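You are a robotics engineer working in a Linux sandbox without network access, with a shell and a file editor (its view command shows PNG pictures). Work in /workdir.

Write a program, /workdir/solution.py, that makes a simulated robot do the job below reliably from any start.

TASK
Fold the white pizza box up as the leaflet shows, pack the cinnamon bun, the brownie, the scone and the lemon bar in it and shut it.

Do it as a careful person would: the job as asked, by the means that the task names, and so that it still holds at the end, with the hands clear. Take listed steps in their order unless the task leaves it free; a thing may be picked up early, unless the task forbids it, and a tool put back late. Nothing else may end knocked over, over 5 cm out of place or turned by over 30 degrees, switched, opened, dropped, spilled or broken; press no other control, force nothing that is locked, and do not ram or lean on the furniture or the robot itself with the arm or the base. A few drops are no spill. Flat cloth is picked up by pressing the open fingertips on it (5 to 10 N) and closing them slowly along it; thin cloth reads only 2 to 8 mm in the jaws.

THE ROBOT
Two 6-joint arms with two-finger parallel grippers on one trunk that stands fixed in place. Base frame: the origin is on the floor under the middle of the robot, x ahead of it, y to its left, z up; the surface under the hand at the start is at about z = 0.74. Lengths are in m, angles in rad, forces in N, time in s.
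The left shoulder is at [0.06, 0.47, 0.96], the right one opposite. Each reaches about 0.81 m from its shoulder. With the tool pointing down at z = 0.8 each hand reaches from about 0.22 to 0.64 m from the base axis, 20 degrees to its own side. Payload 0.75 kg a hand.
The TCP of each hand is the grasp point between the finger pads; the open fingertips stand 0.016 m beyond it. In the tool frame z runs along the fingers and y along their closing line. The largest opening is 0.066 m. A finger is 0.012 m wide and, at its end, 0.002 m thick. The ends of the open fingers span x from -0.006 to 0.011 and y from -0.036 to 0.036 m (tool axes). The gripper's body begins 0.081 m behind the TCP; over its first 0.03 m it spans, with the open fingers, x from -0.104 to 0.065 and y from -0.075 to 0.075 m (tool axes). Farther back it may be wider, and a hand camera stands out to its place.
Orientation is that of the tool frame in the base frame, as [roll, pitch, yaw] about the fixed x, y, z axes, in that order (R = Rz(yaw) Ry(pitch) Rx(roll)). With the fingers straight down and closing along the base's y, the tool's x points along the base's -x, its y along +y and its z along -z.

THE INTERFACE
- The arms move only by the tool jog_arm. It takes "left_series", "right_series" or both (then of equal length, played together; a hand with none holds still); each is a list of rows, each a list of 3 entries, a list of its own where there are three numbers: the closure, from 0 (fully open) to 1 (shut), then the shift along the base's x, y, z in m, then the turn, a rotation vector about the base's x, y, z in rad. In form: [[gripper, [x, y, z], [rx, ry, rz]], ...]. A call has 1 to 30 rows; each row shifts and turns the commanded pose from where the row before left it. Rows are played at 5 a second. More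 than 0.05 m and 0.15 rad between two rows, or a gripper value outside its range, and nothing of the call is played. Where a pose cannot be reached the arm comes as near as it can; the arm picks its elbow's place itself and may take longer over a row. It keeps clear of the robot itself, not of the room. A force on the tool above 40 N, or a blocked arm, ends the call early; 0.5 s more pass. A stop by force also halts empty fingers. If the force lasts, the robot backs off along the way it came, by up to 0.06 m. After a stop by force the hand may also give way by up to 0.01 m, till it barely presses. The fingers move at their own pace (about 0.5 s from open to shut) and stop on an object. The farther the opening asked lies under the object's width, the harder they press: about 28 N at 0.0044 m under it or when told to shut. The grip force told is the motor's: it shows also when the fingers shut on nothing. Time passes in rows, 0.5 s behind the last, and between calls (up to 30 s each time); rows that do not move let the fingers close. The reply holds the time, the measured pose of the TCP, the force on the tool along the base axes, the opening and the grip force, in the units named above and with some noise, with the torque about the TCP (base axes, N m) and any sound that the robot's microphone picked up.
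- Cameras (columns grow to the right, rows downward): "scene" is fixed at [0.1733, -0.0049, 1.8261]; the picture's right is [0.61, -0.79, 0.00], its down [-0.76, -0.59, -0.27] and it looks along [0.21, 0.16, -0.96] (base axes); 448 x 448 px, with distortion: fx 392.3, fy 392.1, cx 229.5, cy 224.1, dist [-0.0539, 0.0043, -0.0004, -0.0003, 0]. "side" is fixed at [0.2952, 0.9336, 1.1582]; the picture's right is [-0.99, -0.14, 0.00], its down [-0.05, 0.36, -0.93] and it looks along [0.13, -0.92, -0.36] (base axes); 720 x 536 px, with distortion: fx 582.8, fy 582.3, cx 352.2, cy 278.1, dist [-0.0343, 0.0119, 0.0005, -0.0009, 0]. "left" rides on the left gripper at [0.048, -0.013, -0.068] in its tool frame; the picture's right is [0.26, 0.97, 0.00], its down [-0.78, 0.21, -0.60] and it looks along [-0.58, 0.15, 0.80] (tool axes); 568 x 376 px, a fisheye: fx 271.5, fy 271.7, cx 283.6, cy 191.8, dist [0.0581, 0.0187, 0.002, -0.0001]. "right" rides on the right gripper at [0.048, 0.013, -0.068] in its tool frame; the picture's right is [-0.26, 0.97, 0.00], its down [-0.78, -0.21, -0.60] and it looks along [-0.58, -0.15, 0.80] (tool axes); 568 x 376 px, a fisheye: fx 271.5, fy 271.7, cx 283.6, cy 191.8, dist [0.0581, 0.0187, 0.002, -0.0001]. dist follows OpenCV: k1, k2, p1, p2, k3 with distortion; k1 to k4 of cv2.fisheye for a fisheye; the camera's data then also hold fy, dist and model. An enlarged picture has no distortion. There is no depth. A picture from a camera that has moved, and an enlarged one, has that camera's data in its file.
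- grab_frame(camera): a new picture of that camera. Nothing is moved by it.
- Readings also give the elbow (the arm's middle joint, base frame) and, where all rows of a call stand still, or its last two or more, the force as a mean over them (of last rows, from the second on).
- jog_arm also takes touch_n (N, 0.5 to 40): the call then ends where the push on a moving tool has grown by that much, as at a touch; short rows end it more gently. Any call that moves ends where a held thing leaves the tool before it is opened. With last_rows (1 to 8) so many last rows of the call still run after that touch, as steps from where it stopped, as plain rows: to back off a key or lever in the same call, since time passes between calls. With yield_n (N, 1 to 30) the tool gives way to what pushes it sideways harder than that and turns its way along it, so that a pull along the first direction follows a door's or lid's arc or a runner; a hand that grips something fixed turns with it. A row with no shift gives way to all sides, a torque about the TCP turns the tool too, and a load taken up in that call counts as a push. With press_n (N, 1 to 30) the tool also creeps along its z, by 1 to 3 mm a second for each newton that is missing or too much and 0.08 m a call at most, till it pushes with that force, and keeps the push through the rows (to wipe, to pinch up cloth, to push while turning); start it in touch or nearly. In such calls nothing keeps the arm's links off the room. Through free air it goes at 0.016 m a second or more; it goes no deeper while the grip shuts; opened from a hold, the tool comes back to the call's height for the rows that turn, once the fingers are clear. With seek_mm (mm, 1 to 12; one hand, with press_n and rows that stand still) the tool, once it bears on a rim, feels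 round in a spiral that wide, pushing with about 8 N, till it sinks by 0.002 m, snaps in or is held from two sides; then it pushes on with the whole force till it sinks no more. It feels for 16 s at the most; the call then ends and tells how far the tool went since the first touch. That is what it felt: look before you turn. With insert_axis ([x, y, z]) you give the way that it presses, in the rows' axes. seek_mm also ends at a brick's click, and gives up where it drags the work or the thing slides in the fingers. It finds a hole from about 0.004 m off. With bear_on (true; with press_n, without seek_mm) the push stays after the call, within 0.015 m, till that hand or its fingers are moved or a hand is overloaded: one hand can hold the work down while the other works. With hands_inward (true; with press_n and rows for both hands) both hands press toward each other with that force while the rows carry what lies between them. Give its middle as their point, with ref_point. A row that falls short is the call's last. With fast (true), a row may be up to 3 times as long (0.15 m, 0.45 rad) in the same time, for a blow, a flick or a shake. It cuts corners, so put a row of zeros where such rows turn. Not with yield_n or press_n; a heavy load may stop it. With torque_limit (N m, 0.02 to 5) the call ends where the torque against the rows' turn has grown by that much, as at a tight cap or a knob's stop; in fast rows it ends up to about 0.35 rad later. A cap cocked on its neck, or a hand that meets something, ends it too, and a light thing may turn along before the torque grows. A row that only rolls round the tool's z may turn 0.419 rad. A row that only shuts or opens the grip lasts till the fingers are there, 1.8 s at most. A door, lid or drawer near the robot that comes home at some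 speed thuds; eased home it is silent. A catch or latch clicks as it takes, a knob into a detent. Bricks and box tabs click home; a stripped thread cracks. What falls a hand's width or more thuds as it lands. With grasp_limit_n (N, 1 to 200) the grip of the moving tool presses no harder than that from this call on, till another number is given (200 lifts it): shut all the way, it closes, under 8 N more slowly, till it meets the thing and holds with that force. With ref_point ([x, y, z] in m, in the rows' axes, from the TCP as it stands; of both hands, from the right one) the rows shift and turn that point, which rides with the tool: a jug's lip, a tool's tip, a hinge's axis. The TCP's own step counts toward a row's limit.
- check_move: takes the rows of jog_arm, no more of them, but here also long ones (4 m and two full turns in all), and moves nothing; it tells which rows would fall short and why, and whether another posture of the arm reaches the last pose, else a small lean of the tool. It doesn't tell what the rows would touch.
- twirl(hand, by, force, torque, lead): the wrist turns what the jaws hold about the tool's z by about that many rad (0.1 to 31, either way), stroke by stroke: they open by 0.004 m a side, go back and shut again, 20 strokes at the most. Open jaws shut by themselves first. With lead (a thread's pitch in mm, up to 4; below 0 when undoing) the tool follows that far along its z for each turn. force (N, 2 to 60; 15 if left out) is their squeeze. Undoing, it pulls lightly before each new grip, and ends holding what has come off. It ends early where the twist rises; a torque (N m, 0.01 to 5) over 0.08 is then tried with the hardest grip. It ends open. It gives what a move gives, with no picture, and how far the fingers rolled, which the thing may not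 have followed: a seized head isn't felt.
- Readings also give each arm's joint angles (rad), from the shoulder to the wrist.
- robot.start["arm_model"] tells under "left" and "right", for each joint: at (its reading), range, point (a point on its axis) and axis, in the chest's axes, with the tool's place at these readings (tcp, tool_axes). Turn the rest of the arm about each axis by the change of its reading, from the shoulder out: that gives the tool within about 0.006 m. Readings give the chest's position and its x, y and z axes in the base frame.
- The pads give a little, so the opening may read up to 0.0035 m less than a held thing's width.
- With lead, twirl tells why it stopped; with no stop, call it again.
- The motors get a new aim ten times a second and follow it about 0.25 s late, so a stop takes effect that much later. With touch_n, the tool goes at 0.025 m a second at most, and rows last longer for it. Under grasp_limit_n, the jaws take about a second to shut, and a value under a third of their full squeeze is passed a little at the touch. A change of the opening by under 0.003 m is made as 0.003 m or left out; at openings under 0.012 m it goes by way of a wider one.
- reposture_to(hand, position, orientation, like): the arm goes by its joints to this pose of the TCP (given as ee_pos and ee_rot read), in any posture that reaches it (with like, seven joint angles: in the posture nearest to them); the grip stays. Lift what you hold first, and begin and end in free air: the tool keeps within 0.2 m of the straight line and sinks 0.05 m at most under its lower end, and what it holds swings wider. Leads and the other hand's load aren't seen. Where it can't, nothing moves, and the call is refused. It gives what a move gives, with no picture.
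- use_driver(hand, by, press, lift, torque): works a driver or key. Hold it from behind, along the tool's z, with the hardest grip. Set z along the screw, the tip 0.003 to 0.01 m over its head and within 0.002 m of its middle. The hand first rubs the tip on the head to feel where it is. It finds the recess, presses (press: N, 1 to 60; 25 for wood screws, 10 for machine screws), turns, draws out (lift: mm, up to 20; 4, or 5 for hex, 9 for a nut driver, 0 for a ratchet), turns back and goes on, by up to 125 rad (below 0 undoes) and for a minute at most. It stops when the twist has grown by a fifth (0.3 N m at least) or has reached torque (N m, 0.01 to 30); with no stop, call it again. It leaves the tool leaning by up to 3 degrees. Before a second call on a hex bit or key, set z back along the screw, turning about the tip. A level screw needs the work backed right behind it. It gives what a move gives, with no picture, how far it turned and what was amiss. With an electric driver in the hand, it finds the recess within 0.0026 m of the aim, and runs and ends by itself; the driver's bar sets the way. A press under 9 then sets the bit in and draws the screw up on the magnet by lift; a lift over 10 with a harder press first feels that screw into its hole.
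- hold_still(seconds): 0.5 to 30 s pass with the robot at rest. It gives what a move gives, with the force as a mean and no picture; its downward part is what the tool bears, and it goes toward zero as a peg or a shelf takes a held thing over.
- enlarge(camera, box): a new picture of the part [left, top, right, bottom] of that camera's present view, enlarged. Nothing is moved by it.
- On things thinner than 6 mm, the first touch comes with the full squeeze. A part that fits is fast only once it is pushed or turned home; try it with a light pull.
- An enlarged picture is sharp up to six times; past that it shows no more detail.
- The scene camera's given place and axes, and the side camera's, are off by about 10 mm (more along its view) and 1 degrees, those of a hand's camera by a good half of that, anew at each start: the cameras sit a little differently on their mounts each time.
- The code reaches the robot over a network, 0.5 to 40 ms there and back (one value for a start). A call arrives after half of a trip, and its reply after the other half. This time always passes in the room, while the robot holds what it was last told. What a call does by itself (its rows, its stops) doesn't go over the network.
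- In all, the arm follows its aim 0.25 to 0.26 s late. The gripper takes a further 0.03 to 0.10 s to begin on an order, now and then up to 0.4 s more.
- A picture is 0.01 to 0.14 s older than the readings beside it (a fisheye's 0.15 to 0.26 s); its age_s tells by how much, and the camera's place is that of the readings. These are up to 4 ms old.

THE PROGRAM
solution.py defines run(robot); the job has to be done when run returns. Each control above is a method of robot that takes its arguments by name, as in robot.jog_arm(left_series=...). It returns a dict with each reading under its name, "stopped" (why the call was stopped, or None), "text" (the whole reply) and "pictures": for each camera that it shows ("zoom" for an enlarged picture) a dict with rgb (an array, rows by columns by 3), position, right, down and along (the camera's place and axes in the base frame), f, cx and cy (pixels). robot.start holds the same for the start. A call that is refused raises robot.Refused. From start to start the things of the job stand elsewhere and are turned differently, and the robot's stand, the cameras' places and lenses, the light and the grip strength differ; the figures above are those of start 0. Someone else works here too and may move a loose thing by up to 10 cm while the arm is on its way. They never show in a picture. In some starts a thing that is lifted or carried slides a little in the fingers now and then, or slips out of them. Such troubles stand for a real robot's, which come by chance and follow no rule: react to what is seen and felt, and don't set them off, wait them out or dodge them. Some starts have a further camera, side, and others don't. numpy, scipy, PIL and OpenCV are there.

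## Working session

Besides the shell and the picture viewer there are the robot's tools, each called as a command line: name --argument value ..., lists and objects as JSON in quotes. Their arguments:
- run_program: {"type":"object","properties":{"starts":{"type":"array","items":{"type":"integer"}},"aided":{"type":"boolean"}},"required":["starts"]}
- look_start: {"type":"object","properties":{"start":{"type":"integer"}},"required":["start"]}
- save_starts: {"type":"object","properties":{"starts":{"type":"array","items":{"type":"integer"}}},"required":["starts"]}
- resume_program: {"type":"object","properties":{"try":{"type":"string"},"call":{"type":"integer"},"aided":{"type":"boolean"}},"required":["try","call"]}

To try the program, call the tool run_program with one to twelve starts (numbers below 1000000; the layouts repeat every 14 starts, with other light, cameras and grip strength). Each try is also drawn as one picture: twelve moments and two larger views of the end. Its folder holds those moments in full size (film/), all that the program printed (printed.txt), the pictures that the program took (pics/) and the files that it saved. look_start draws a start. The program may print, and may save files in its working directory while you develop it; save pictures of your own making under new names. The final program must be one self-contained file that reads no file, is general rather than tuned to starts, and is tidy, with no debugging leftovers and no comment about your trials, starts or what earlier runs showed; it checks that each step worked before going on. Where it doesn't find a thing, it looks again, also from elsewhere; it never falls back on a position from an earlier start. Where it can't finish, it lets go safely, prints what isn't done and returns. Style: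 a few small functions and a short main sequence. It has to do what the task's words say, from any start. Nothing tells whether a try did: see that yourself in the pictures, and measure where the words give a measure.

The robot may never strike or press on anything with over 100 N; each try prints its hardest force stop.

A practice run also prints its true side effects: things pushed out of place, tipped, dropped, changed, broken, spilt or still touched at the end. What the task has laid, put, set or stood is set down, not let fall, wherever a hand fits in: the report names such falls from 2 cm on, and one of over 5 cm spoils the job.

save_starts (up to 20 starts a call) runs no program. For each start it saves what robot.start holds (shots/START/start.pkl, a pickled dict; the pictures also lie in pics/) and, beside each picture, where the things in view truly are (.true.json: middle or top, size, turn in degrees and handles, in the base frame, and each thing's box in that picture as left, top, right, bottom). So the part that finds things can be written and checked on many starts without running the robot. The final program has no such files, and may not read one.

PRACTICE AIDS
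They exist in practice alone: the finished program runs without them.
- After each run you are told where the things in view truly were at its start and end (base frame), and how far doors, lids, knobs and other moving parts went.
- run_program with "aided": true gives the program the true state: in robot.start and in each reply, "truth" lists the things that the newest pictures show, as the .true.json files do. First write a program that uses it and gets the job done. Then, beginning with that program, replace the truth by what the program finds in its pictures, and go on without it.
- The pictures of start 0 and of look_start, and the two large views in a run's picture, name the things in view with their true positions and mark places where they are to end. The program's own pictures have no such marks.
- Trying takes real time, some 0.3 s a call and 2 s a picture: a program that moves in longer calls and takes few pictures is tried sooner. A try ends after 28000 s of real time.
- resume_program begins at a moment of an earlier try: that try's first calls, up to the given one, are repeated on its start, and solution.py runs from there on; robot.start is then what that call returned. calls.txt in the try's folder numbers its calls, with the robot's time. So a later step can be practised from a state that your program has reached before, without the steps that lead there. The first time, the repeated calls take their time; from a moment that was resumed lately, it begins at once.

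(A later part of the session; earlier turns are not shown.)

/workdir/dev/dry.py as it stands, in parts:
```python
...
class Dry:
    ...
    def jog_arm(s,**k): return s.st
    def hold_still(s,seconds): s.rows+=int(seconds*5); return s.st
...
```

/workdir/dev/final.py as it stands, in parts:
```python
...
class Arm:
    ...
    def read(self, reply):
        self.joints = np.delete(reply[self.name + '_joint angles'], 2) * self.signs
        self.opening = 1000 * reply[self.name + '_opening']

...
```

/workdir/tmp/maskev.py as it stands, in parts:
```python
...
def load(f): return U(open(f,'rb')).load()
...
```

resume_program --try "081_start180" --call 571

```text
start 180: the program ran to its end; ended at 1160 s after 75 calls; force stops 0; side effects: scone broken; picture: runs/085_start180/film.png
truly, at the start (base frame, m): white pizza box middle [0.332, -0.161, 0.741], turned 153.0 degrees; cinnamon bun middle [0.471, 0.129, 0.762], turned -150.0 degrees; white pizza box inside top [0.331, -0.163, 0.743], turned 153.0 degrees; brownie middle [0.549, 0.172, 0.761], turned -144.0 degrees; scone middle [0.596, 0.092, 0.763], turned -130.0 degrees; lemon bar middle [0.518, 0.049, 0.76], turned -65.0 degrees; white pizza box right side middle [0.241, -0.115, 0.741], turned to -0.0 degrees (shut 90.0, open 0.0); white pizza box back wall middle [0.283, -0.257, 0.741], turned to -0.0 degrees (shut 90.0, open 0.0); white pizza box front wall middle [0.38, -0.065, 0.741], turned to -0.0 degrees (shut 90.0, open 0.0); white pizza box left side middle [0.423, -0.207, 0.741], turned to -0.0 degrees (shut 90.0, open 0.0); white pizza box wall top middle [0.393, -0.04, 0.741], turned to -0.0 degrees (shut 90.0, open 0.0); white pizza box right back ear middle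 [0.192, -0.21, 0.741], turned to 0.0 degrees (shut 90.0, open 0.0); white pizza box right front ear middle [0.289, -0.019, 0.741], turned to -0.0 degrees (shut 90.0, open 0.0); white pizza box left back ear middle [0.374, -0.302, 0.741], turned to 0.0 degrees (shut 90.0, open 0.0); white pizza box left front ear middle [0.471, -0.111, 0.741], turned to -0.0 degrees (shut 90.0, open 0.0); white pizza box inner wall middle [0.406, -0.014, 0.741], turned to 0.0 degrees (shut 90.0, open 0.0)
truly, at the end (base frame, m): white pizza box middle [0.375, -0.026, 0.741], turned -175.0 degrees; cinnamon bun middle [0.351, -0.072, 0.755], turned 167.0 degrees; white pizza box inside top [0.375, -0.027, 0.743], turned -175.0 degrees; brownie middle [0.343, -0.003, 0.754], turned -175.0 degrees; scone middle [0.608, 0.109, 0.763], turned -140.0 degrees; lemon bar middle [0.411, -0.064, 0.753], turned -87.0 degrees; bun board middle [0.539, 0.118, 0.745], turned 33.0 degrees; white pizza box left front ear middle [0.416, 0.056, 0.768], turned to 89.6 degrees (shut 90.0, open 0.0); white pizza box left side middle [0.452, -0.02, 0.767], turned to 88.9 degrees (shut 90.0, open 0.0); white pizza box front wall middle [0.369, 0.056, 0.767], turned to 89.5 degrees (shut 90.0, open 0.0); white pizza box wall top middle [0.369, 0.053, 0.793], turned to 81.0 degrees (shut 90.0, open 0.0); white pizza box inner wall middle [0.369, 0.049, 0.768], turned to 98.1 degrees (shut 90.0, open 0.0); towel middle [0.851, 0.118, 0.756], its own corners [[0.96, 0.152, 0.745], [0.848, 0.232, 0.742], [0.713, 0.088, 0.743], [0.856, 0.015, 0.741]], 26% lying open; white pizza box left back ear middle [0.43, -0.1, 0.768], turned to 90.3 degrees (shut 90.0, open 0.0); white pizza box right front ear middle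 [0.321, 0.049, 0.768], turned to 89.6 degrees (shut 90.0, open 0.0); white pizza box lid flap middle [0.393, -0.251, 0.902], turned to 56.1 degrees (shut 90.0, open 0.0)
truly, parts that move: white pizza box right side turns from 90 (shut) to 0 (open) degrees: -0 at the start, -0 to 152.4 on the way, 88.7 at the end; white pizza box back wall turns from 90 (shut) to 0 (open) degrees: -0 at the start, -1.8 to 40.4 on the way, 39 at the end; white pizza box front wall turns from 90 (shut) to 0 (open) degrees: -0 at the start, -0 to 91.4 on the way, 89.5 at the end; white pizza box left side turns from 90 (shut) to 0 (open) degrees: -0 at the start, -0 to 147.8 on the way, 88.9 at the end; white pizza box wall top turns from 90 (shut) to 0 (open) degrees: -0 at the start, -0.2 to 97.4 on the way, 81 at the end; white pizza box right back ear turns from 90 (shut) to 0 (open) degrees: 0 at the start, -50.4 to 155.1 on the way, 90.4 at the end; white pizza box right front ear turns from 90 (shut) to 0 (open) degrees: -0 at the start, -50.4 to 155.7 on the way, 89.6 at the end; white pizza box left back ear turns from 90 (shut) to 0 (open) degrees: 0 at the start, -31.8 to 155 on the way, 90.3 at the end
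39.4/40.0:3.6N 37.4/37.4:5.3N! 39.8/39.7:2.9N! 39.7/39.0:1.1N! 40.3/39.2:1.4N! 40.2/39.5:1.1N! 39.4/39.4:1.0N! 40.3/37.0:3.6N! 39.0/39.0:0.8N! 38.7/38.7:1.4N! 38.7/38.7:1.0N! 38.7/38.7:1.0N! 38.9/38.9:1.0N! 38.9/38.9:0.8N! 38.9/38.9:1.0N! 40.2/39.0:0.8N! 39.5/39.0:0.0N! 40.3/34.6:4.2N! 39.2/39.0:0.6N! 40.3/39.4:0.1N! 38.6/38.6:1.0N! 38.6/38.6:1.2N! 39.0/39.0:1.0N! 38.7/38.7:0.7N! 38.7/38.7:1.0N!
```

```bash
cd /workdir && cat > tmp/probe.py <<'EOF'
import sys
body = sys.stdin.read()
open('/workdir/solution.py', 'w').write('''
import numpy as np
def run(robot):
    row = lambda o, s=(0, 0, 0): [1 - o / 66, list(map(float, s)), [0, 0, 0]]
    def scone():
        r = robot.grab_frame(camera='left')
        return next(t for t in r['truth'] if t['name'] == 'scone')
    def tell(r):
        return '%.1f:%.1f%s' % (1000 * r['left_opening'], r['left_grip_force'], '!' if r['stopped'] else '')
    def jog(*openings, **more):
        return robot.jog_arm(left_series=[row(o) for o in openings], **more)
    state = dict(at=np.array(scone()['centre']))
    def reopen():
        jog(66, 66)
        now = np.array(scone()['centre']); shift = (now - state['at']) * [1, 1, 0]
        if np.linalg.norm(shift) > 0.002:
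            robot.jog_arm(left_series=[row(66, shift)]); state['at'] = now
        return 'moved %.1f' % (1000 * np.linalg.norm(shift))
''' + ''.join('    ' + l + '\n' for l in body.splitlines()))
EOF
python3 tmp/probe.py <<'EOF'
print(scone())
print(robot.start['left_ee_pos'], robot.start['left_ee_rot'])
for k in range(14):
    out = [tell(jog(o, o, grasp_limit_n=200)) for o in (50, 46.5, 43.5, 40.5)]
    out += [tell(robot.hold_still(seconds=1))]
    print(*out, reopen())
print(scone())
EOF
```

```text
(no output)
```

resume_program --try "081_start180" --call 571 --aided true

```text
start 180: the program ran to its end; ended at 1127 s after 104 calls; force stops 0; side effects: scone broken; picture: runs/086_start180/film.png
truly, at the start (base frame, m): white pizza box middle [0.332, -0.161, 0.741], turned 153.0 degrees; cinnamon bun middle [0.471, 0.129, 0.762], turned -150.0 degrees; white pizza box inside top [0.331, -0.163, 0.743], turned 153.0 degrees; brownie middle [0.549, 0.172, 0.761], turned -144.0 degrees; scone middle [0.596, 0.092, 0.763], turned -130.0 degrees; lemon bar middle [0.518, 0.049, 0.76], turned -65.0 degrees; white pizza box right side middle [0.241, -0.115, 0.741], turned to -0.0 degrees (shut 90.0, open 0.0); white pizza box back wall middle [0.283, -0.257, 0.741], turned to -0.0 degrees (shut 90.0, open 0.0); white pizza box front wall middle [0.38, -0.065, 0.741], turned to -0.0 degrees (shut 90.0, open 0.0); white pizza box left side middle [0.423, -0.207, 0.741], turned to -0.0 degrees (shut 90.0, open 0.0); white pizza box wall top middle [0.393, -0.04, 0.741], turned to -0.0 degrees (shut 90.0, open 0.0); white pizza box right back ear middle [0.192, -0.21, 0.741], turned to 0.0 degrees (shut 90.0, open 0.0); white pizza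 box right front ear middle [0.289, -0.019, 0.741], turned to -0.0 degrees (shut 90.0, open 0.0); white pizza box left back ear middle [0.374, -0.302, 0.741], turned to 0.0 degrees (shut 90.0, open 0.0); white pizza box left front ear middle [0.471, -0.111, 0.741], turned to -0.0 degrees (shut 90.0, open 0.0); white pizza box inner wall middle [0.406, -0.014, 0.741], turned to 0.0 degrees (shut 90.0, open 0.0)
truly, at the end (base frame, m): white pizza box middle [0.375, -0.026, 0.741], turned -175.0 degrees; cinnamon bun middle [0.351, -0.072, 0.755], turned 167.0 degrees; white pizza box inside top [0.375, -0.027, 0.743], turned -175.0 degrees; brownie middle [0.343, -0.003, 0.754], turned -175.0 degrees; scone middle [0.603, 0.105, 0.764], turned -139.0 degrees; lemon bar middle [0.411, -0.064, 0.753], turned -87.0 degrees; bun board middle [0.539, 0.118, 0.745], turned 33.0 degrees; white pizza box left side middle [0.452, -0.02, 0.767], turned to 88.9 degrees (shut 90.0, open 0.0); white pizza box front wall middle [0.369, 0.056, 0.767], turned to 89.5 degrees (shut 90.0, open 0.0); white pizza box inner wall middle [0.369, 0.049, 0.768], turned to 98.1 degrees (shut 90.0, open 0.0); white pizza box wall top middle [0.369, 0.053, 0.793], turned to 81.0 degrees (shut 90.0, open 0.0); towel middle [0.851, 0.118, 0.756], its own corners [[0.96, 0.152, 0.745], [0.848, 0.232, 0.742], [0.713, 0.088, 0.743], [0.856, 0.015, 0.741]], 26% lying open; white pizza box left back ear middle [0.43, -0.1, 0.768], turned to 90.3 degrees (shut 90.0, open 0.0); white pizza box lid flap middle [0.393, -0.251, 0.902], turned to 56.1 degrees (shut 90.0, open 0.0); white pizza box back wall middle [0.383, -0.127, 0.758], turned to 39.0 degrees (shut 90.0, open 0.0); white pizza box left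 lid wing middle [0.458, -0.184, 0.844], turned to 94.9 degrees (shut 90.0, open 0.0)
truly, parts that move: white pizza box right side turns from 90 (shut) to 0 (open) degrees: -0 at the start, -0 to 88.7 on the way, 88.7 at the end; white pizza box back wall turns from 90 (shut) to 0 (open) degrees: -0 at the start, -0 to 39 on the way, 39 at the end; white pizza box front wall turns from 90 (shut) to 0 (open) degrees: -0 at the start, -0 to 89.5 on the way, 89.5 at the end; white pizza box left side turns from 90 (shut) to 0 (open) degrees: -0 at the start, -0 to 88.9 on the way, 88.9 at the end; white pizza box wall top turns from 90 (shut) to 0 (open) degrees: -0 at the start, -0 to 81 on the way, 81 at the end; white pizza box right back ear turns from 90 (shut) to 0 (open) degrees: 0 at the start, 0 to 0 on the way, 0 at the end; white pizza box right front ear turns from 90 (shut) to 0 (open) degrees: -0 at the start, -0 to -0 on the way, -0 at the end; white pizza box left back ear turns from 90 (shut) to 0 (open) degrees: 0 at the start, 0 to 90.3 on the way, 90.3 at the end
{'name': 'scone', 'centre': [0.602, 0.103, 0.763], 'size': [0.049, 0.049, 0.027], 'yaw': -127.0, 'tilt': 0, 'foot_top_z': [0.75, 0.777]}
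[0.5992, 0.1014, 0.7755] [3.129, 0.358, 2.547]
49.6:0.0 45.6:1.0! 43.0:1.6! 41.0:0.6! 41.0:1.2 moved 3.6
49.9:0.1 46.9:0.1 43.8:0.2 40.2:0.8! 40.2:1.0 moved 1.4
49.9:0.1 47.0:0.1 43.4:0.5 39.7:0.8! 39.7:1.4 moved 4.2
49.8:0.0 46.7:0.0 43.7:0.1 39.8:1.0! 39.8:0.9 moved 1.0
49.8:0.0 46.7:0.0 43.8:0.0 39.8:1.0! 39.8:1.6 moved 1.0
49.9:0.0 46.9:0.0 43.8:0.2 39.4:1.2! 39.5:2.0 moved 1.4
49.9:0.1 47.0:0.1 43.0:0.9 39.5:1.3! 39.7:1.2 moved 1.4
49.6:0.0 46.6:0.1 43.5:0.0 39.7:1.0! 39.7:1.2 moved 1.4
49.8:0.0 46.7:0.1 43.7:0.2 39.8:1.1! 39.8:0.6 moved 2.2
49.9:0.0 46.9:0.1 43.8:0.0 39.5:0.6! 39.5:1.7 moved 0.0
49.4:0.1 46.6:0.2 43.5:0.1 39.8:0.8! 39.8:1.6 moved 0.0
49.8:0.0 46.7:0.1 43.8:0.1 39.8:1.5! 39.8:0.7 moved 1.0
49.9:0.0 46.9:0.0 43.8:0.1 39.7:0.6! 39.7:1.4 moved 1.0
49.8:0.0 46.7:0.1 43.7:0.1 39.8:1.3! 39.8:2.0 moved 1.0
{'name': 'scone', 'centre': [0.603, 0.105, 0.764], 'size': [0.049, 0.049, 0.027], 'yaw': -139.0, 'tilt': 0, 'foot_top_z': [0.75, 0.777]}
```

```bash
cd /workdir && python3 tmp/probe.py <<'EOF'
print(robot.start['left_opening'], robot.start['left_contact_force'], robot.start['left_grip_force'])
robot.hold_still(seconds=1)
robot.grab_frame(camera='left')
EOF
```

```text
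(no output)
```

resume_program --try "081_start180" --call 571 --aided true

```text
start 180: the program ran to its end; ended at 1023 s after 3 calls; force stops 0; side effects: none; picture: runs/087_start180/film.png
truly, at the start (base frame, m): white pizza box middle [0.332, -0.161, 0.741], turned 153.0 degrees; cinnamon bun middle [0.471, 0.129, 0.762], turned -150.0 degrees; white pizza box inside top [0.331, -0.163, 0.743], turned 153.0 degrees; brownie middle [0.549, 0.172, 0.761], turned -144.0 degrees; scone middle [0.596, 0.092, 0.763], turned -130.0 degrees; lemon bar middle [0.518, 0.049, 0.76], turned -65.0 degrees; white pizza box right side middle [0.241, -0.115, 0.741], turned to -0.0 degrees (shut 90.0, open 0.0); white pizza box back wall middle [0.283, -0.257, 0.741], turned to -0.0 degrees (shut 90.0, open 0.0); white pizza box front wall middle [0.38, -0.065, 0.741], turned to -0.0 degrees (shut 90.0, open 0.0); white pizza box left side middle [0.423, -0.207, 0.741], turned to -0.0 degrees (shut 90.0, open 0.0); white pizza box wall top middle [0.393, -0.04, 0.741], turned to -0.0 degrees (shut 90.0, open 0.0); white pizza box right back ear middle [0.192, -0.21, 0.741], turned to 0.0 degrees (shut 90.0, open 0.0); white pizza box right front ear middle [0.289, -0.019, 0.741], turned to -0.0 degrees (shut 90.0, open 0.0); white pizza box left back ear middle [0.374, -0.302, 0.741], turned to 0.0 degrees (shut 90.0, open 0.0); white pizza box left front ear middle [0.471, -0.111, 0.741], turned to -0.0 degrees (shut 90.0, open 0.0); white pizza box inner wall middle [0.406, -0.014, 0.741], turned to 0.0 degrees (shut 90.0, open 0.0)
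truly, at the end (base frame, m): white pizza box middle [0.375, -0.026, 0.741], turned -175.0 degrees; cinnamon bun middle [0.351, -0.072, 0.755], turned 167.0 degrees; white pizza box inside top [0.375, -0.027, 0.743], turned -175.0 degrees; brownie middle [0.343, -0.003, 0.754], turned -175.0 degrees; scone middle [0.602, 0.103, 0.763], turned -127.0 degrees; lemon bar middle [0.411, -0.064, 0.753], turned -87.0 degrees; bun board middle [0.539, 0.118, 0.745], turned 33.0 degrees; white pizza box left side middle [0.452, -0.02, 0.767], turned to 88.9 degrees (shut 90.0, open 0.0); white pizza box front wall middle [0.369, 0.056, 0.767], turned to 89.5 degrees (shut 90.0, open 0.0); white pizza box wall top middle [0.369, 0.053, 0.793], turned to 81.0 degrees (shut 90.0, open 0.0); white pizza box inner wall middle [0.369, 0.049, 0.768], turned to 98.1 degrees (shut 90.0, open 0.0); towel middle [0.851, 0.118, 0.756], its own corners [[0.96, 0.152, 0.745], [0.848, 0.232, 0.742], [0.713, 0.088, 0.743], [0.856, 0.015, 0.741]], 26% lying open; white pizza box left back ear middle [0.43, -0.1, 0.768], turned to 90.3 degrees (shut 90.0, open 0.0); white pizza box lid flap middle [0.393, -0.251, 0.902], turned to 56.1 degrees (shut 90.0, open 0.0); white pizza box back wall middle [0.383, -0.127, 0.758], turned to 39.0 degrees (shut 90.0, open 0.0); white pizza box left lid wing middle [0.458, -0.184, 0.844], turned to 94.9 degrees (shut 90.0, open 0.0)
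truly, parts that move: white pizza box right side turns from 90 (shut) to 0 (open) degrees: -0 at the start, -0 to -0 on the way, -0 at the end; white pizza box back wall turns from 90 (shut) to 0 (open) degrees: -0 at the start, -0 to 39 on the way, 39 at the end; white pizza box front wall turns from 90 (shut) to 0 (open) degrees: -0 at the start, -0 to 89.5 on the way, 89.5 at the end; white pizza box left side turns from 90 (shut) to 0 (open) degrees: -0 at the start, -0 to 88.9 on the way, 88.9 at the end; white pizza box wall top turns from 90 (shut) to 0 (open) degrees: -0 at the start, -0 to 81 on the way, 81 at the end; white pizza box right back ear turns from 90 (shut) to 0 (open) degrees: 0 at the start, 0 to 0 on the way, 0 at the end; white pizza box right front ear turns from 90 (shut) to 0 (open) degrees: -0 at the start, -0 to -0 on the way, -0 at the end; white pizza box left back ear turns from 90 (shut) to 0 (open) degrees: 0 at the start, 0 to 90.3 on the way, 90.3 at the end
0.0656 [1.6, -1.3, 0.9] 0.0
```

```bash
cd /workdir && python3 tmp/probe.py <<'EOF'
out = []
for k in range(24):
    t = robot.hold_still(seconds=0.5)['clock']
    r = jog(44, 22, 0, 0, 0, 0, 0, 0, 0, 0, grasp_limit_n=2)
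    out += [tell(r) + '/' + tell(robot.hold_still(seconds=1)) + '(%.1fs)' % (r['clock'] - t)]
    reopen()
print(*out)
EOF
```

```text
(no output)
```

resume_program --try "081_start180" --call 571 --aided true

```text
start 180: the program ran to its end; ended at 1219 s after 128 calls; force stops 0; side effects: scone broken; picture: runs/088_start180/film.png
truly, at the start (base frame, m): white pizza box middle [0.332, -0.161, 0.741], turned 153.0 degrees; cinnamon bun middle [0.471, 0.129, 0.762], turned -150.0 degrees; white pizza box inside top [0.331, -0.163, 0.743], turned 153.0 degrees; brownie middle [0.549, 0.172, 0.761], turned -144.0 degrees; scone middle [0.596, 0.092, 0.763], turned -130.0 degrees; lemon bar middle [0.518, 0.049, 0.76], turned -65.0 degrees; white pizza box right side middle [0.241, -0.115, 0.741], turned to -0.0 degrees (shut 90.0, open 0.0); white pizza box back wall middle [0.283, -0.257, 0.741], turned to -0.0 degrees (shut 90.0, open 0.0); white pizza box front wall middle [0.38, -0.065, 0.741], turned to -0.0 degrees (shut 90.0, open 0.0); white pizza box left side middle [0.423, -0.207, 0.741], turned to -0.0 degrees (shut 90.0, open 0.0); white pizza box wall top middle [0.393, -0.04, 0.741], turned to -0.0 degrees (shut 90.0, open 0.0); white pizza box right back ear middle [0.192, -0.21, 0.741], turned to 0.0 degrees (shut 90.0, open 0.0); white pizza box right front ear middle [0.289, -0.019, 0.741], turned to -0.0 degrees (shut 90.0, open 0.0); white pizza box left back ear middle [0.374, -0.302, 0.741], turned to 0.0 degrees (shut 90.0, open 0.0); white pizza box left front ear middle [0.471, -0.111, 0.741], turned to -0.0 degrees (shut 90.0, open 0.0); white pizza box inner wall middle [0.406, -0.014, 0.741], turned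 to 0.0 degrees (shut 90.0, open 0.0)
truly, at the end (base frame, m): white pizza box middle [0.375, -0.026, 0.741], turned -175.0 degrees; cinnamon bun middle [0.351, -0.072, 0.755], turned 167.0 degrees; white pizza box inside top [0.375, -0.027, 0.743], turned -175.0 degrees; brownie middle [0.343, -0.003, 0.754], turned -175.0 degrees; scone middle [0.616, 0.103, 0.764], turned -139.0 degrees; lemon bar middle [0.411, -0.064, 0.753], turned -87.0 degrees; bun board middle [0.539, 0.118, 0.745], turned 33.0 degrees; white pizza box left side middle [0.452, -0.02, 0.767], turned to 88.9 degrees (shut 90.0, open 0.0); towel middle [0.851, 0.118, 0.756], its own corners [[0.96, 0.152, 0.745], [0.848, 0.232, 0.742], [0.713, 0.088, 0.743], [0.856, 0.015, 0.741]], 26% lying open; white pizza box front wall middle [0.369, 0.056, 0.767], turned to 89.5 degrees (shut 90.0, open 0.0); white pizza box inner wall middle [0.369, 0.049, 0.768], turned to 98.1 degrees (shut 90.0, open 0.0); white pizza box wall top middle [0.369, 0.053, 0.793], turned to 81.0 degrees (shut 90.0, open 0.0); white pizza box left back ear middle [0.43, -0.1, 0.768], turned to 90.3 degrees (shut 90.0, open 0.0); white pizza box lid flap middle [0.393, -0.251, 0.902], turned to 56.1 degrees (shut 90.0, open 0.0); white pizza box back wall middle [0.383, -0.127, 0.758], turned to 39.0 degrees (shut 90.0, open 0.0); white pizza box right lid wing middle [0.317, -0.195, 0.844], turned to 92.6 degrees (shut 90.0, open 0.0)
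truly, parts that move: white pizza box right side turns from 90 (shut) to 0 (open) degrees: -0 at the start, -0 to 88.7 on the way, 88.7 at the end; white pizza box back wall turns from 90 (shut) to 0 (open) degrees: -0 at the start, -0 to 39 on the way, 39 at the end; white pizza box front wall turns from 90 (shut) to 0 (open) degrees: -0 at the start, -0 to 89.5 on the way, 89.5 at the end; white pizza box left side turns from 90 (shut) to 0 (open) degrees: -0 at the start, -0 to 88.9 on the way, 88.9 at the end; white pizza box wall top turns from 90 (shut) to 0 (open) degrees: -0 at the start, -0 to 81 on the way, 81 at the end; white pizza box right back ear turns from 90 (shut) to 0 (open) degrees: 0 at the start, 0 to 0 on the way, 0 at the end; white pizza box right front ear turns from 90 (shut) to 0 (open) degrees: -0 at the start, -0 to -0 on the way, -0 at the end; white pizza box left back ear turns from 90 (shut) to 0 (open) degrees: 0 at the start, 0 to 90.3 on the way, 90.3 at the end
43.5:2.5/43.5:1.9(3.7s) 44.6:1.5/44.6:1.9(4.0s) 44.3:1.9/44.3:1.2(3.7s) 44.6:0.9/44.6:1.4(3.7s) 43.4:2.6/43.4:2.3(4.0s) 44.6:1.0/44.6:1.6(3.8s) 43.4:2.4/43.4:1.4(3.7s) 40.5:4.7/40.5:4.3(4.0s) 43.4:1.9/43.4:1.3(4.0s) 41.8:2.2/41.8:2.3(3.9s) 43.5:1.8/43.5:2.2(4.2s) 38.7:3.7/38.9:4.1(4.6s) 41.3:2.7/41.3:2.3(4.2s) 41.8:1.9/41.8:1.9(3.9s) 40.2:2.6/40.2:2.7(4.1s) 41.9:1.8/41.9:2.0(3.9s) 40.2:2.6/40.2:2.9(4.5s) 41.9:1.9/41.9:1.7(3.9s) 37.1:4.1/37.1:4.4(4.3s) 36.6:4.1/36.8:4.2(4.3s) 37.1:2.8/37.4:3.6(4.2s) 38.2:2.9/38.4:2.3(4.0s) 35.0:1.5/35.7:4.7(4.4s) 40.5:1.3/40.5:1.2(4.0s)
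```

```bash
cd /workdir && python3 tmp/probe.py <<'EOF'
for limit, ask in ((7, 44), (7, 42), (3, 42)):
    out = []
    for k in range(20):
        r = jog(54, ask, ask, ask, ask, grasp_limit_n=limit)
        out += [tell(r) + '/' + tell(robot.hold_still(seconds=1))]
        reopen() if k % 3 == 0 else jog(66, 66)
    print(limit, ask, *out)
EOF
```

```text
(no output)
```

resume_program --try "081_start180" --call 571 --aided true

```text
start 180: the program ran to its end; ended at 1349 s after 210 calls; force stops 0; side effects: scone broken; picture: runs/089_start180/film.png
truly, at the start (base frame, m): white pizza box middle [0.332, -0.161, 0.741], turned 153.0 degrees; cinnamon bun middle [0.471, 0.129, 0.762], turned -150.0 degrees; white pizza box inside top [0.331, -0.163, 0.743], turned 153.0 degrees; brownie middle [0.549, 0.172, 0.761], turned -144.0 degrees; scone middle [0.596, 0.092, 0.763], turned -130.0 degrees; lemon bar middle [0.518, 0.049, 0.76], turned -65.0 degrees; white pizza box right side middle [0.241, -0.115, 0.741], turned to -0.0 degrees (shut 90.0, open 0.0); white pizza box back wall middle [0.283, -0.257, 0.741], turned to -0.0 degrees (shut 90.0, open 0.0); white pizza box front wall middle [0.38, -0.065, 0.741], turned to -0.0 degrees (shut 90.0, open 0.0); white pizza box left side middle [0.423, -0.207, 0.741], turned to -0.0 degrees (shut 90.0, open 0.0); white pizza box wall top middle [0.393, -0.04, 0.741], turned to -0.0 degrees (shut 90.0, open 0.0); white pizza box right back ear middle [0.192, -0.21, 0.741], turned to 0.0 degrees (shut 90.0, open 0.0); white pizza box right front ear middle [0.289, -0.019, 0.741], turned to -0.0 degrees (shut 90.0, open 0.0); white pizza box left back ear middle [0.374, -0.302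, 0.741], turned to 0.0 degrees (shut 90.0, open 0.0); white pizza box left front ear middle [0.471, -0.111, 0.741], turned to -0.0 degrees (shut 90.0, open 0.0); white pizza box inner wall middle [0.406, -0.014, 0.741], turned to 0.0 degrees (shut 90.0, open 0.0)
truly, at the end (base frame, m): white pizza box middle [0.375, -0.026, 0.741], turned -175.0 degrees; cinnamon bun middle [0.351, -0.072, 0.755], turned 167.0 degrees; white pizza box inside top [0.375, -0.027, 0.743], turned -175.0 degrees; brownie middle [0.343, -0.003, 0.754], turned -175.0 degrees; scone middle [0.607, 0.113, 0.764], turned -126.0 degrees; lemon bar middle [0.411, -0.064, 0.753], turned -87.0 degrees; bun board middle [0.538, 0.116, 0.745], turned 33.0 degrees; white pizza box left side middle [0.452, -0.02, 0.767], turned to 88.9 degrees (shut 90.0, open 0.0); towel middle [0.851, 0.118, 0.756], its own corners [[0.96, 0.152, 0.745], [0.848, 0.232, 0.742], [0.713, 0.088, 0.743], [0.856, 0.015, 0.741]], 26% lying open; white pizza box front wall middle [0.369, 0.056, 0.767], turned to 89.5 degrees (shut 90.0, open 0.0); white pizza box wall top middle [0.369, 0.053, 0.793], turned to 81.0 degrees (shut 90.0, open 0.0); white pizza box inner wall middle [0.369, 0.049, 0.768], turned to 98.1 degrees (shut 90.0, open 0.0); white pizza box left back ear middle [0.43, -0.1, 0.768], turned to 90.3 degrees (shut 90.0, open 0.0); white pizza box lid flap middle [0.393, -0.251, 0.902], turned to 56.1 degrees (shut 90.0, open 0.0); white pizza box back wall middle [0.383, -0.127, 0.758], turned to 39.0 degrees (shut 90.0, open 0.0); white pizza box right lid wing middle [0.317, -0.195, 0.844], turned to 92.6 degrees (shut 90.0, open 0.0)
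truly, parts that move: white pizza box right side turns from 90 (shut) to 0 (open) degrees: -0 at the start, -0 to 88.7 on the way, 88.7 at the end; white pizza box back wall turns from 90 (shut) to 0 (open) degrees: -0 at the start, -0 to 39 on the way, 39 at the end; white pizza box front wall turns from 90 (shut) to 0 (open) degrees: -0 at the start, -0 to 89.5 on the way, 89.5 at the end; white pizza box left side turns from 90 (shut) to 0 (open) degrees: -0 at the start, -0 to 88.9 on the way, 88.9 at the end; white pizza box wall top turns from 90 (shut) to 0 (open) degrees: -0 at the start, -0 to 81 on the way, 81 at the end; white pizza box right back ear turns from 90 (shut) to 0 (open) degrees: 0 at the start, 0 to 0 on the way, 0 at the end; white pizza box right front ear turns from 90 (shut) to 0 (open) degrees: -0 at the start, -0 to -0 on the way, -0 at the end; white pizza box left back ear turns from 90 (shut) to 0 (open) degrees: 0 at the start, 0 to 90.3 on the way, 90.3 at the end
7 44 43.8:1.9!/43.8:1.2 43.5:2.4!/43.5:1.3 43.8:2.1!/43.8:1.6 44.5:1.4!/44.3:0.4 43.2:0.6/43.2:0.8 43.0:0.6!/43.0:1.4 43.4:1.1!/43.4:1.1 43.0:1.1/43.0:0.6 43.0:1.2!/43.0:0.8 43.0:1.2/43.0:0.7 43.0:0.6/43.0:1.3 43.0:0.7!/43.0:0.6 43.4:1.3!/43.4:0.8 43.4:1.0!/43.4:0.9 43.4:1.1!/43.4:1.2 43.2:1.1!/43.2:0.8 43.0:0.5!/43.0:1.0 43.0:1.0!/43.0:0.9 43.0:0.3!/43.0:0.8 43.0:1.1!/43.0:1.3
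7 42 41.8:0.1!/42.1:0.5 40.6:1.9!/40.6:1.5 42.1:0.1/42.1:1.1 40.8:2.7!/40.6:1.2 40.8:1.5!/40.8:0.9 42.2:1.2/42.2:1.1 40.6:1.6!/40.6:1.0 41.9:0.7!/41.9:0.5 40.6:1.7!/40.5:1.5 41.3:0.8!/41.3:1.3 41.3:0.8!/41.3:0.5 40.5:1.1!/40.5:1.7 41.0:1.5!/40.8:1.2 40.5:1.7!/40.3:1.3 40.5:1.4!/40.3:1.0 41.4:0.0!/41.8:1.7 41.9:0.7!/41.9:1.0 40.3:1.8!/40.3:1.5 41.0:0.8/41.0:0.5 40.5:1.7!/40.3:1.3
3 42 42.2:0.1/42.2:1.2 41.9:2.0!/42.2:0.1 42.6:0.2!/42.4:0.7 42.7:0.8!/42.2:0.1 42.2:0.4!/42.2:0.2 43.2:0.1/43.2:0.1 42.2:0.9/42.2:0.3 42.1:0.5/42.1:0.1 42.1:0.4/42.1:0.4 42.2:0.1!/42.2:0.3 42.2:0.1!/41.8:0.3 42.2:1.0/42.1:0.6 42.4:0.1!/41.8:0.3 41.3:1.3!/41.3:0.6 39.4:2.7!/45.9:0.0 41.3:0.3!/41.3:0.7 42.2:0.7/42.2:0.4 42.2:0.8/42.2:0.0 42.2:0.8/42.2:0.3 42.2:0.0!/42.2:0.1
```

```bash
cd /workdir && cat > tmp/strip.py <<'EOF'
import cv2,glob,numpy as np,sys,os
fs=sorted(glob.glob('/workdir/runs/%s/pics/*_left.png'%sys.argv[1]))
fs=[f for f in fs if int(os.path.basename(f).split('_')[0])>600][:int(sys.argv[2])]
ims=[]
for f in fs:
    c=cv2.imread(f)[60:280,170:420].copy(); cv2.putText(c,os.path.basename(f)[:3],(5,20),0,0.6,(0,255,0),2); ims.append(c)
while len(ims)%6: ims.append(ims[0]*0)
cv2.imwrite('/workdir/tmp/m.png',np.vstack([np.hstack(ims[k:k+6]) for k in range(0,len(ims),6)]))
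EOF
python3 tmp/strip.py 089_start180 24
```

```text
(no output)
```

View /workdir/tmp/m.png

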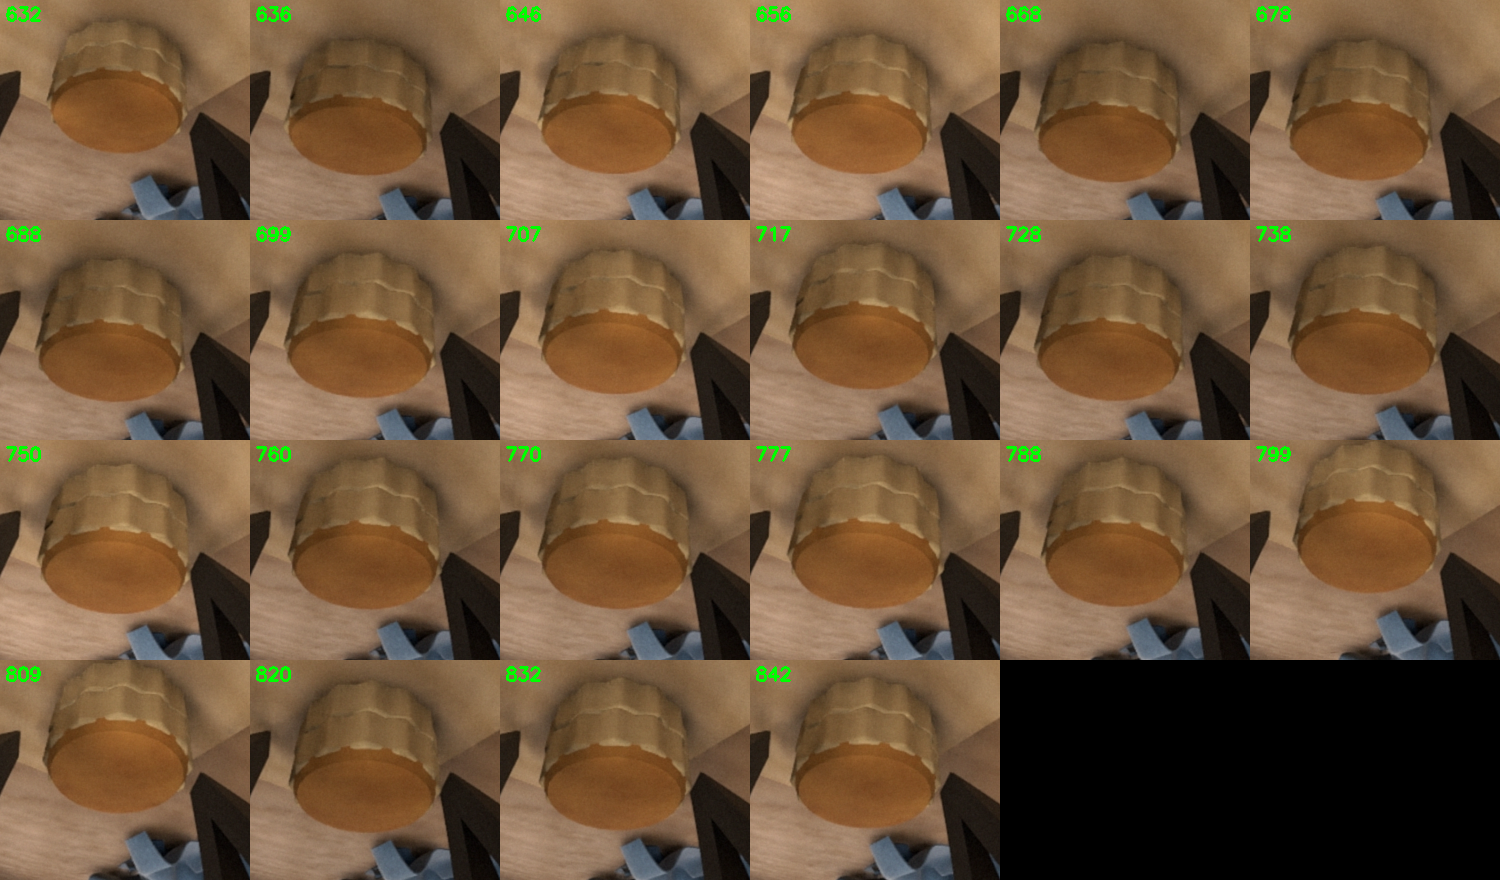

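```bash
cd /workdir && cat > tmp/oval.py <<'EOF'
import cv2,glob,numpy as np,sys,os,json
for run in sys.argv[1:]:
    out=[]
    for f in sorted(glob.glob('/workdir/runs/%s/pics/*_left.png'%run)):
        if int(os.path.basename(f).split('_')[0])<600: continue
        im=cv2.GaussianBlur(cv2.imread(f),(0,0),1.2).astype(float); j=json.load(open(f[:-3]+'json'))
        j=j.get('camera_data',j)
        b,g,r=np.moveaxis(np.log(im+3),-1,0)
        m=((r-g>0.42)&(g-b>0.62)).astype('u1'); m[:, :170]=0; m[:,420:]=0; m[290:]=0
        m=cv2.morphologyEx(m,cv2.MORPH_OPEN,np.ones((5,5)))
        c=max(cv2.findContours(m,cv2.RETR_EXTERNAL,cv2.CHAIN_APPROX_NONE)[0],key=cv2.contourArea)[:,0].astype(float)
        K=np.array([[j['f'],0,j['cx']],[0,j.get('fy',j['f']),j['cy']],[0,0,1]])
        u=cv2.fisheye.undistortPoints(c[:,None],K,np.array(j['dist'][:4]))[:,0]
        d=np.c_[u,np.ones(len(u))]@np.array([j['right'],j['down'],j['along']]); p=np.array(j['position'])
        P=1000*(p+d*((0.777-p[2])/d[:,2])[:,None])[:,:2]
        cl=np.array([np.cos(2.547+np.pi/2),np.sin(2.547+np.pi/2)]); on=np.array([-cl[1],cl[0]])
        out.append('%s:%.2f'%(os.path.basename(f)[:3],np.ptp(P@cl)/np.ptp(P@on)))
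    print(run,*out)
EOF
python3 tmp/oval.py 087_start180 084_start180 086_start180 088_start180 089_start180
```

```text
087_start180 632:0.97 634:1.02
084_start180 635:1.21 639:0.92
086_start180 632:0.97 633:0.96 640:1.20 648:1.07 655:0.90 663:1.02 670:1.13 677:1.16 685:1.02 692:1.12 699:1.06 707:1.11 714:0.99 721:1.02 728:1.10 735:1.04 736:0.95
088_start180 632:0.97 637:1.12 642:1.20 647:1.06 652:1.10 658:1.10 663:1.12 669:1.15 674:1.13 679:1.17 684:1.18 690:1.15 695:1.02 701:1.22 708:1.18 713:1.26 718:1.18 723:1.07 728:1.08 733:1.08 739:1.20 745:1.03 751:1.24 756:1.04 761:1.11
089_start180 632:0.97 636:1.02 646:1.10 656:1.15 668:1.10 678:1.13 688:1.12 699:1.19 707:1.14 717:1.17 728:1.25 738:1.08 750:1.26 760:1.14 770:1.08 777:1.20 788:1.11 799:0.98 809:1.06 820:1.06 832:1.10 842:1.07
```

```bash
cd /workdir && cat > tmp/oval.py <<'EOF'
import cv2,glob,numpy as np,sys,os,json
cl=np.array([np.cos(2.547+np.pi/2),np.sin(2.547+np.pi/2),0]); on=np.array([-cl[1],cl[0],0])
def plan(f,c,half=40,step=0.4):
    j=json.load(open(f[:-3]+'json')); j=j.get('camera_data',j)
    v,u=np.mgrid[-half:half:step,-half:half:step]
    P=(c+u[...,None]*cl+v[...,None]*on)/1000-j['position']
    Q=P@np.array([j['right'],j['down'],j['along']]).T
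    K=np.array([[j['f'],0,j['cx']],[0,j.get('fy',j['f']),j['cy']],[0,0,1]])
    px=cv2.fisheye.distortPoints((Q[...,:2]/Q[...,2:]).reshape(-1,1,2),K,np.array(j['dist'][:4])).reshape(*u.shape,2).astype('f4')
    return cv2.remap(cv2.imread(f),px[...,0],px[...,1],cv2.INTER_CUBIC)
def cue(im):
    b,g,r=np.moveaxis(np.log(cv2.GaussianBlur(im,(0,0),1.5).astype('f4')+3),-1,0); return r-b
def fit(im):
    q=cue(im); m=(q>np.percentile(q,78)).astype('u1'); m=cv2.morphologyEx(m,cv2.MORPH_OPEN,np.ones((9,9)))
    c=max(cv2.findContours(m,cv2.RETR_EXTERNAL,cv2.CHAIN_APPROX_NONE)[0],key=cv2.contourArea)[:,0].mean(0)
    for _ in range(3):
        a=np.radians(np.arange(0,360,4))[:,None]; r=np.arange(40,75,0.5)
        prof=cv2.remap(q,(c[0]+r*np.cos(a)).astype('f4'),(c[1]+r*np.sin(a)).astype('f4'),cv2.INTER_LINEAR)
        k=np.argmin(cv2.GaussianBlur(np.gradient(prof,axis=1),(0,0),1.2),1); P=np.c_[c[0]+r[k]*np.cos(a[:,0]),c[1]+r[k]*np.sin(a[:,0])].astype('f4')
        keep=np.ones(len(P),bool)
        for _ in range(4):
            e=cv2.fitEllipse(P[keep]); t=np.radians(e[2]); R=np.array([[np.cos(t),np.sin(t)],[-np.sin(t),np.cos(t)]])
            d=np.abs(np.linalg.norm((P-e[0])@R.T/(np.array(e[1])/2),axis=1)-1); keep=d<max(0.02,np.percentile(d,75))
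        c=np.array(e[0])
    w=np.linalg.norm(R*np.array(e[1])[:,None],axis=0)*0.4
    return e,w
if __name__=='__main__':
  for run in sys.argv[1:]:
    out=[];ims=[]
    for f in sorted(glob.glob('/workdir/runs/%s/pics/*_left.png'%run)):
        if int(os.path.basename(f).split('_')[0])<600: continue
        im=plan(f,np.array([604,106,776.]),50); e,w=fit(im)
        im=plan(f,np.array([604,106,776.])+(e[0][0]*.4-50)*cl+(e[0][1]*.4-50)*on); e,w=fit(im)
        out.append('%.1f/%.1f'%tuple(w)); cv2.ellipse(im,e,(0,255,0),1); ims.append(im)
    print(run,*out)
  while len(ims)%8: ims.append(ims[0]*0)
  cv2.imwrite('/workdir/tmp/m.png',np.vstack([np.hstack(ims[k:k+8]) for k in range(0,len(ims),8)]))
EOF
python3 tmp/oval.py 087_start180 084_start180 086_start180 088_start180 089_start180
```

```text
087_start180 38.1/39.4 43.7/45.8
084_start180 34.1/45.7 41.3/45.1
086_start180 38.1/39.4 38.1/39.4 40.1/45.9 40.0/45.5 40.0/45.5 40.2/46.3 40.2/46.2 40.1/45.9 40.0/45.9 40.0/45.8 40.2/46.2 40.1/45.8 39.9/45.5 39.9/45.5 40.3/45.7 40.1/45.9 40.2/45.8
088_start180 38.1/39.4 43.7/45.9 43.7/46.1 43.6/46.1 44.0/46.3 43.6/46.3 44.1/46.4 43.6/46.2 43.5/45.9 43.6/46.0 43.6/46.3 43.8/46.1 41.7/45.8 41.9/46.1 42.0/46.1 41.9/46.0 42.1/46.5 42.0/46.1 42.1/46.3 41.4/46.2 41.1/45.9 41.0/45.9 41.5/46.1 39.9/45.8 40.6/46.2
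089_start180 38.1/39.4 43.6/45.9 41.7/45.9 41.7/46.0 41.8/46.4 41.7/46.1 41.6/46.2 41.9/46.3 40.9/46.0 41.1/46.3 40.9/46.4 40.6/46.5 40.6/46.5 40.5/46.4 40.6/46.4 40.7/46.5 39.8/46.3 39.9/45.9 40.0/45.9 39.9/46.6 40.0/46.7 40.0/46.5
```

View /workdir/tmp/m.png

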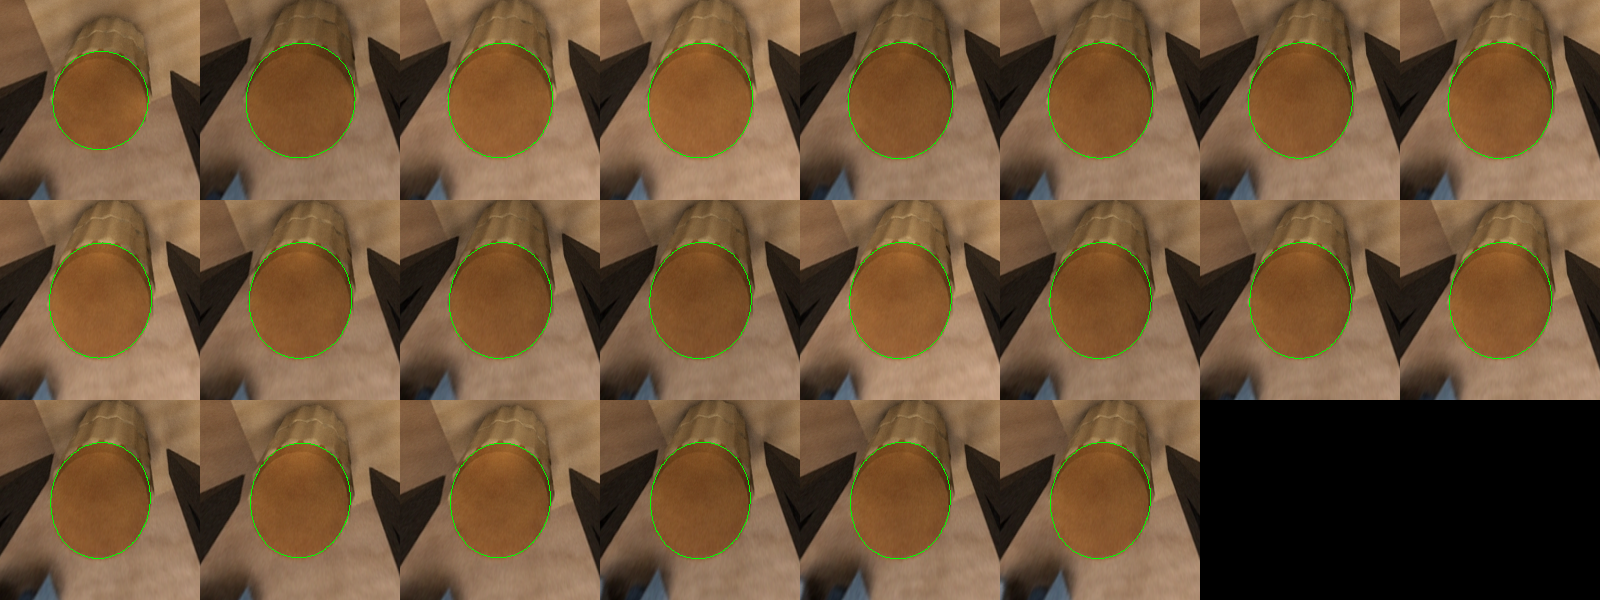

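```bash
cd /workdir && python3 tmp/probe.py <<'EOF'
import time
c = robot.check_move(left_series=[row(66)]); g = robot.grab_frame(camera='scene')
print('left_opening' in c, 'left_opening' in g)
poll = (lambda: robot.check_move(left_series=[row(66)])) if 'left_opening' in c else (lambda: robot.grab_frame(camera='scene'))
for limit in (4, 1):
    jog(56, 56, grasp_limit_n=limit)
    r = robot.jog_arm(left_series=[row(0, (0, 0, 0.0006))], grasp_limit_n=limit); t0 = r['clock']; out = [tell(r)]
    for k in range(22):
        time.sleep(0.03); r = poll()
        if 'left_opening' in r: out += ['%.2f=%s' % (r['clock'] - t0, tell(r))]
    print(limit, *out)
    robot.hold_still(seconds=1); reopen()
EOF
```

```text
(no output)
```

resume_program --try "081_start180" --call 571 --aided true

```text
start 180: the program ran to its end; ended at 1034 s after 57 calls; force stops 0; side effects: scone broken; picture: runs/090_start180/film.png
truly, at the start (base frame, m): white pizza box middle [0.332, -0.161, 0.741], turned 153.0 degrees; cinnamon bun middle [0.471, 0.129, 0.762], turned -150.0 degrees; white pizza box inside top [0.331, -0.163, 0.743], turned 153.0 degrees; brownie middle [0.549, 0.172, 0.761], turned -144.0 degrees; scone middle [0.596, 0.092, 0.763], turned -130.0 degrees; lemon bar middle [0.518, 0.049, 0.76], turned -65.0 degrees; white pizza box right side middle [0.241, -0.115, 0.741], turned to -0.0 degrees (shut 90.0, open 0.0); white pizza box back wall middle [0.283, -0.257, 0.741], turned to -0.0 degrees (shut 90.0, open 0.0); white pizza box front wall middle [0.38, -0.065, 0.741], turned to -0.0 degrees (shut 90.0, open 0.0); white pizza box left side middle [0.423, -0.207, 0.741], turned to -0.0 degrees (shut 90.0, open 0.0); white pizza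 box wall top middle [0.393, -0.04, 0.741], turned to -0.0 degrees (shut 90.0, open 0.0); white pizza box right back ear middle [0.192, -0.21, 0.741], turned to 0.0 degrees (shut 90.0, open 0.0); white pizza box right front ear middle [0.289, -0.019, 0.741], turned to -0.0 degrees (shut 90.0, open 0.0); white pizza box left back ear middle [0.374, -0.302, 0.741], turned to 0.0 degrees (shut 90.0, open 0.0); white pizza box left front ear middle [0.471, -0.111, 0.741], turned to -0.0 degrees (shut 90.0, open 0.0); white pizza box inner wall middle [0.406, -0.014, 0.741], turned to 0.0 degrees (shut 90.0, open 0.0)
truly, at the end (base frame, m): white pizza box middle [0.375, -0.026, 0.741], turned -175.0 degrees; cinnamon bun middle [0.351, -0.072, 0.755], turned 167.0 degrees; white pizza box inside top [0.375, -0.027, 0.743], turned -175.0 degrees; brownie middle [0.343, -0.003, 0.754], turned -175.0 degrees; scone middle [0.602, 0.104, 0.763], turned -128.0 degrees; lemon bar middle [0.411, -0.064, 0.753], turned -87.0 degrees; bun board middle [0.539, 0.118, 0.745], turned 33.0 degrees; white pizza box left side middle [0.452, -0.02, 0.767], turned to 88.9 degrees (shut 90.0, open 0.0); white pizza box front wall middle [0.369, 0.056, 0.767], turned to 89.5 degrees (shut 90.0, open 0.0); white pizza box inner wall middle [0.369, 0.049, 0.768], turned to 98.1 degrees (shut 90.0, open 0.0); white pizza box wall top middle [0.369, 0.053, 0.793], turned to 81.0 degrees (shut 90.0, open 0.0); towel middle [0.851, 0.118, 0.756], its own corners [[0.96, 0.152, 0.745], [0.848, 0.232, 0.742], [0.713, 0.088, 0.743], [0.856, 0.015, 0.741]], 26% lying open; white pizza box left back ear middle [0.43, -0.1, 0.768], turned to 90.3 degrees (shut 90.0, open 0.0); white pizza box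 lid flap middle [0.393, -0.251, 0.902], turned to 56.1 degrees (shut 90.0, open 0.0); white pizza box back wall middle [0.383, -0.127, 0.758], turned to 39.0 degrees (shut 90.0, open 0.0); white pizza box right side middle [0.298, -0.032, 0.767], turned to 88.7 degrees (shut 90.0, open 0.0)
truly, parts that move: white pizza box right side turns from 90 (shut) to 0 (open) degrees: -0 at the start, -0 to 88.7 on the way, 88.7 at the end; white pizza box back wall turns from 90 (shut) to 0 (open) degrees: -0 at the start, -0 to 39 on the way, 39 at the end; white pizza box front wall turns from 90 (shut) to 0 (open) degrees: -0 at the start, -0 to 89.5 on the way, 89.5 at the end; white pizza box left side turns from 90 (shut) to 0 (open) degrees: -0 at the start, -0 to 88.9 on the way, 88.9 at the end; white pizza box wall top turns from 90 (shut) to 0 (open) degrees: -0 at the start, -0 to 81 on the way, 81 at the end; white pizza box right back ear turns from 90 (shut) to 0 (open) degrees: 0 at the start, 0 to 0 on the way, 0 at the end; white pizza box right front ear turns from 90 (shut) to 0 (open) degrees: -0 at the start, -0 to -0 on the way, -0 at the end; white pizza box left back ear turns from 90 (shut) to 0 (open) degrees: 0 at the start, 0 to 90.3 on the way, 90.3 at the end
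False False
4 45.0:5.7
1 43.4:1.1
```

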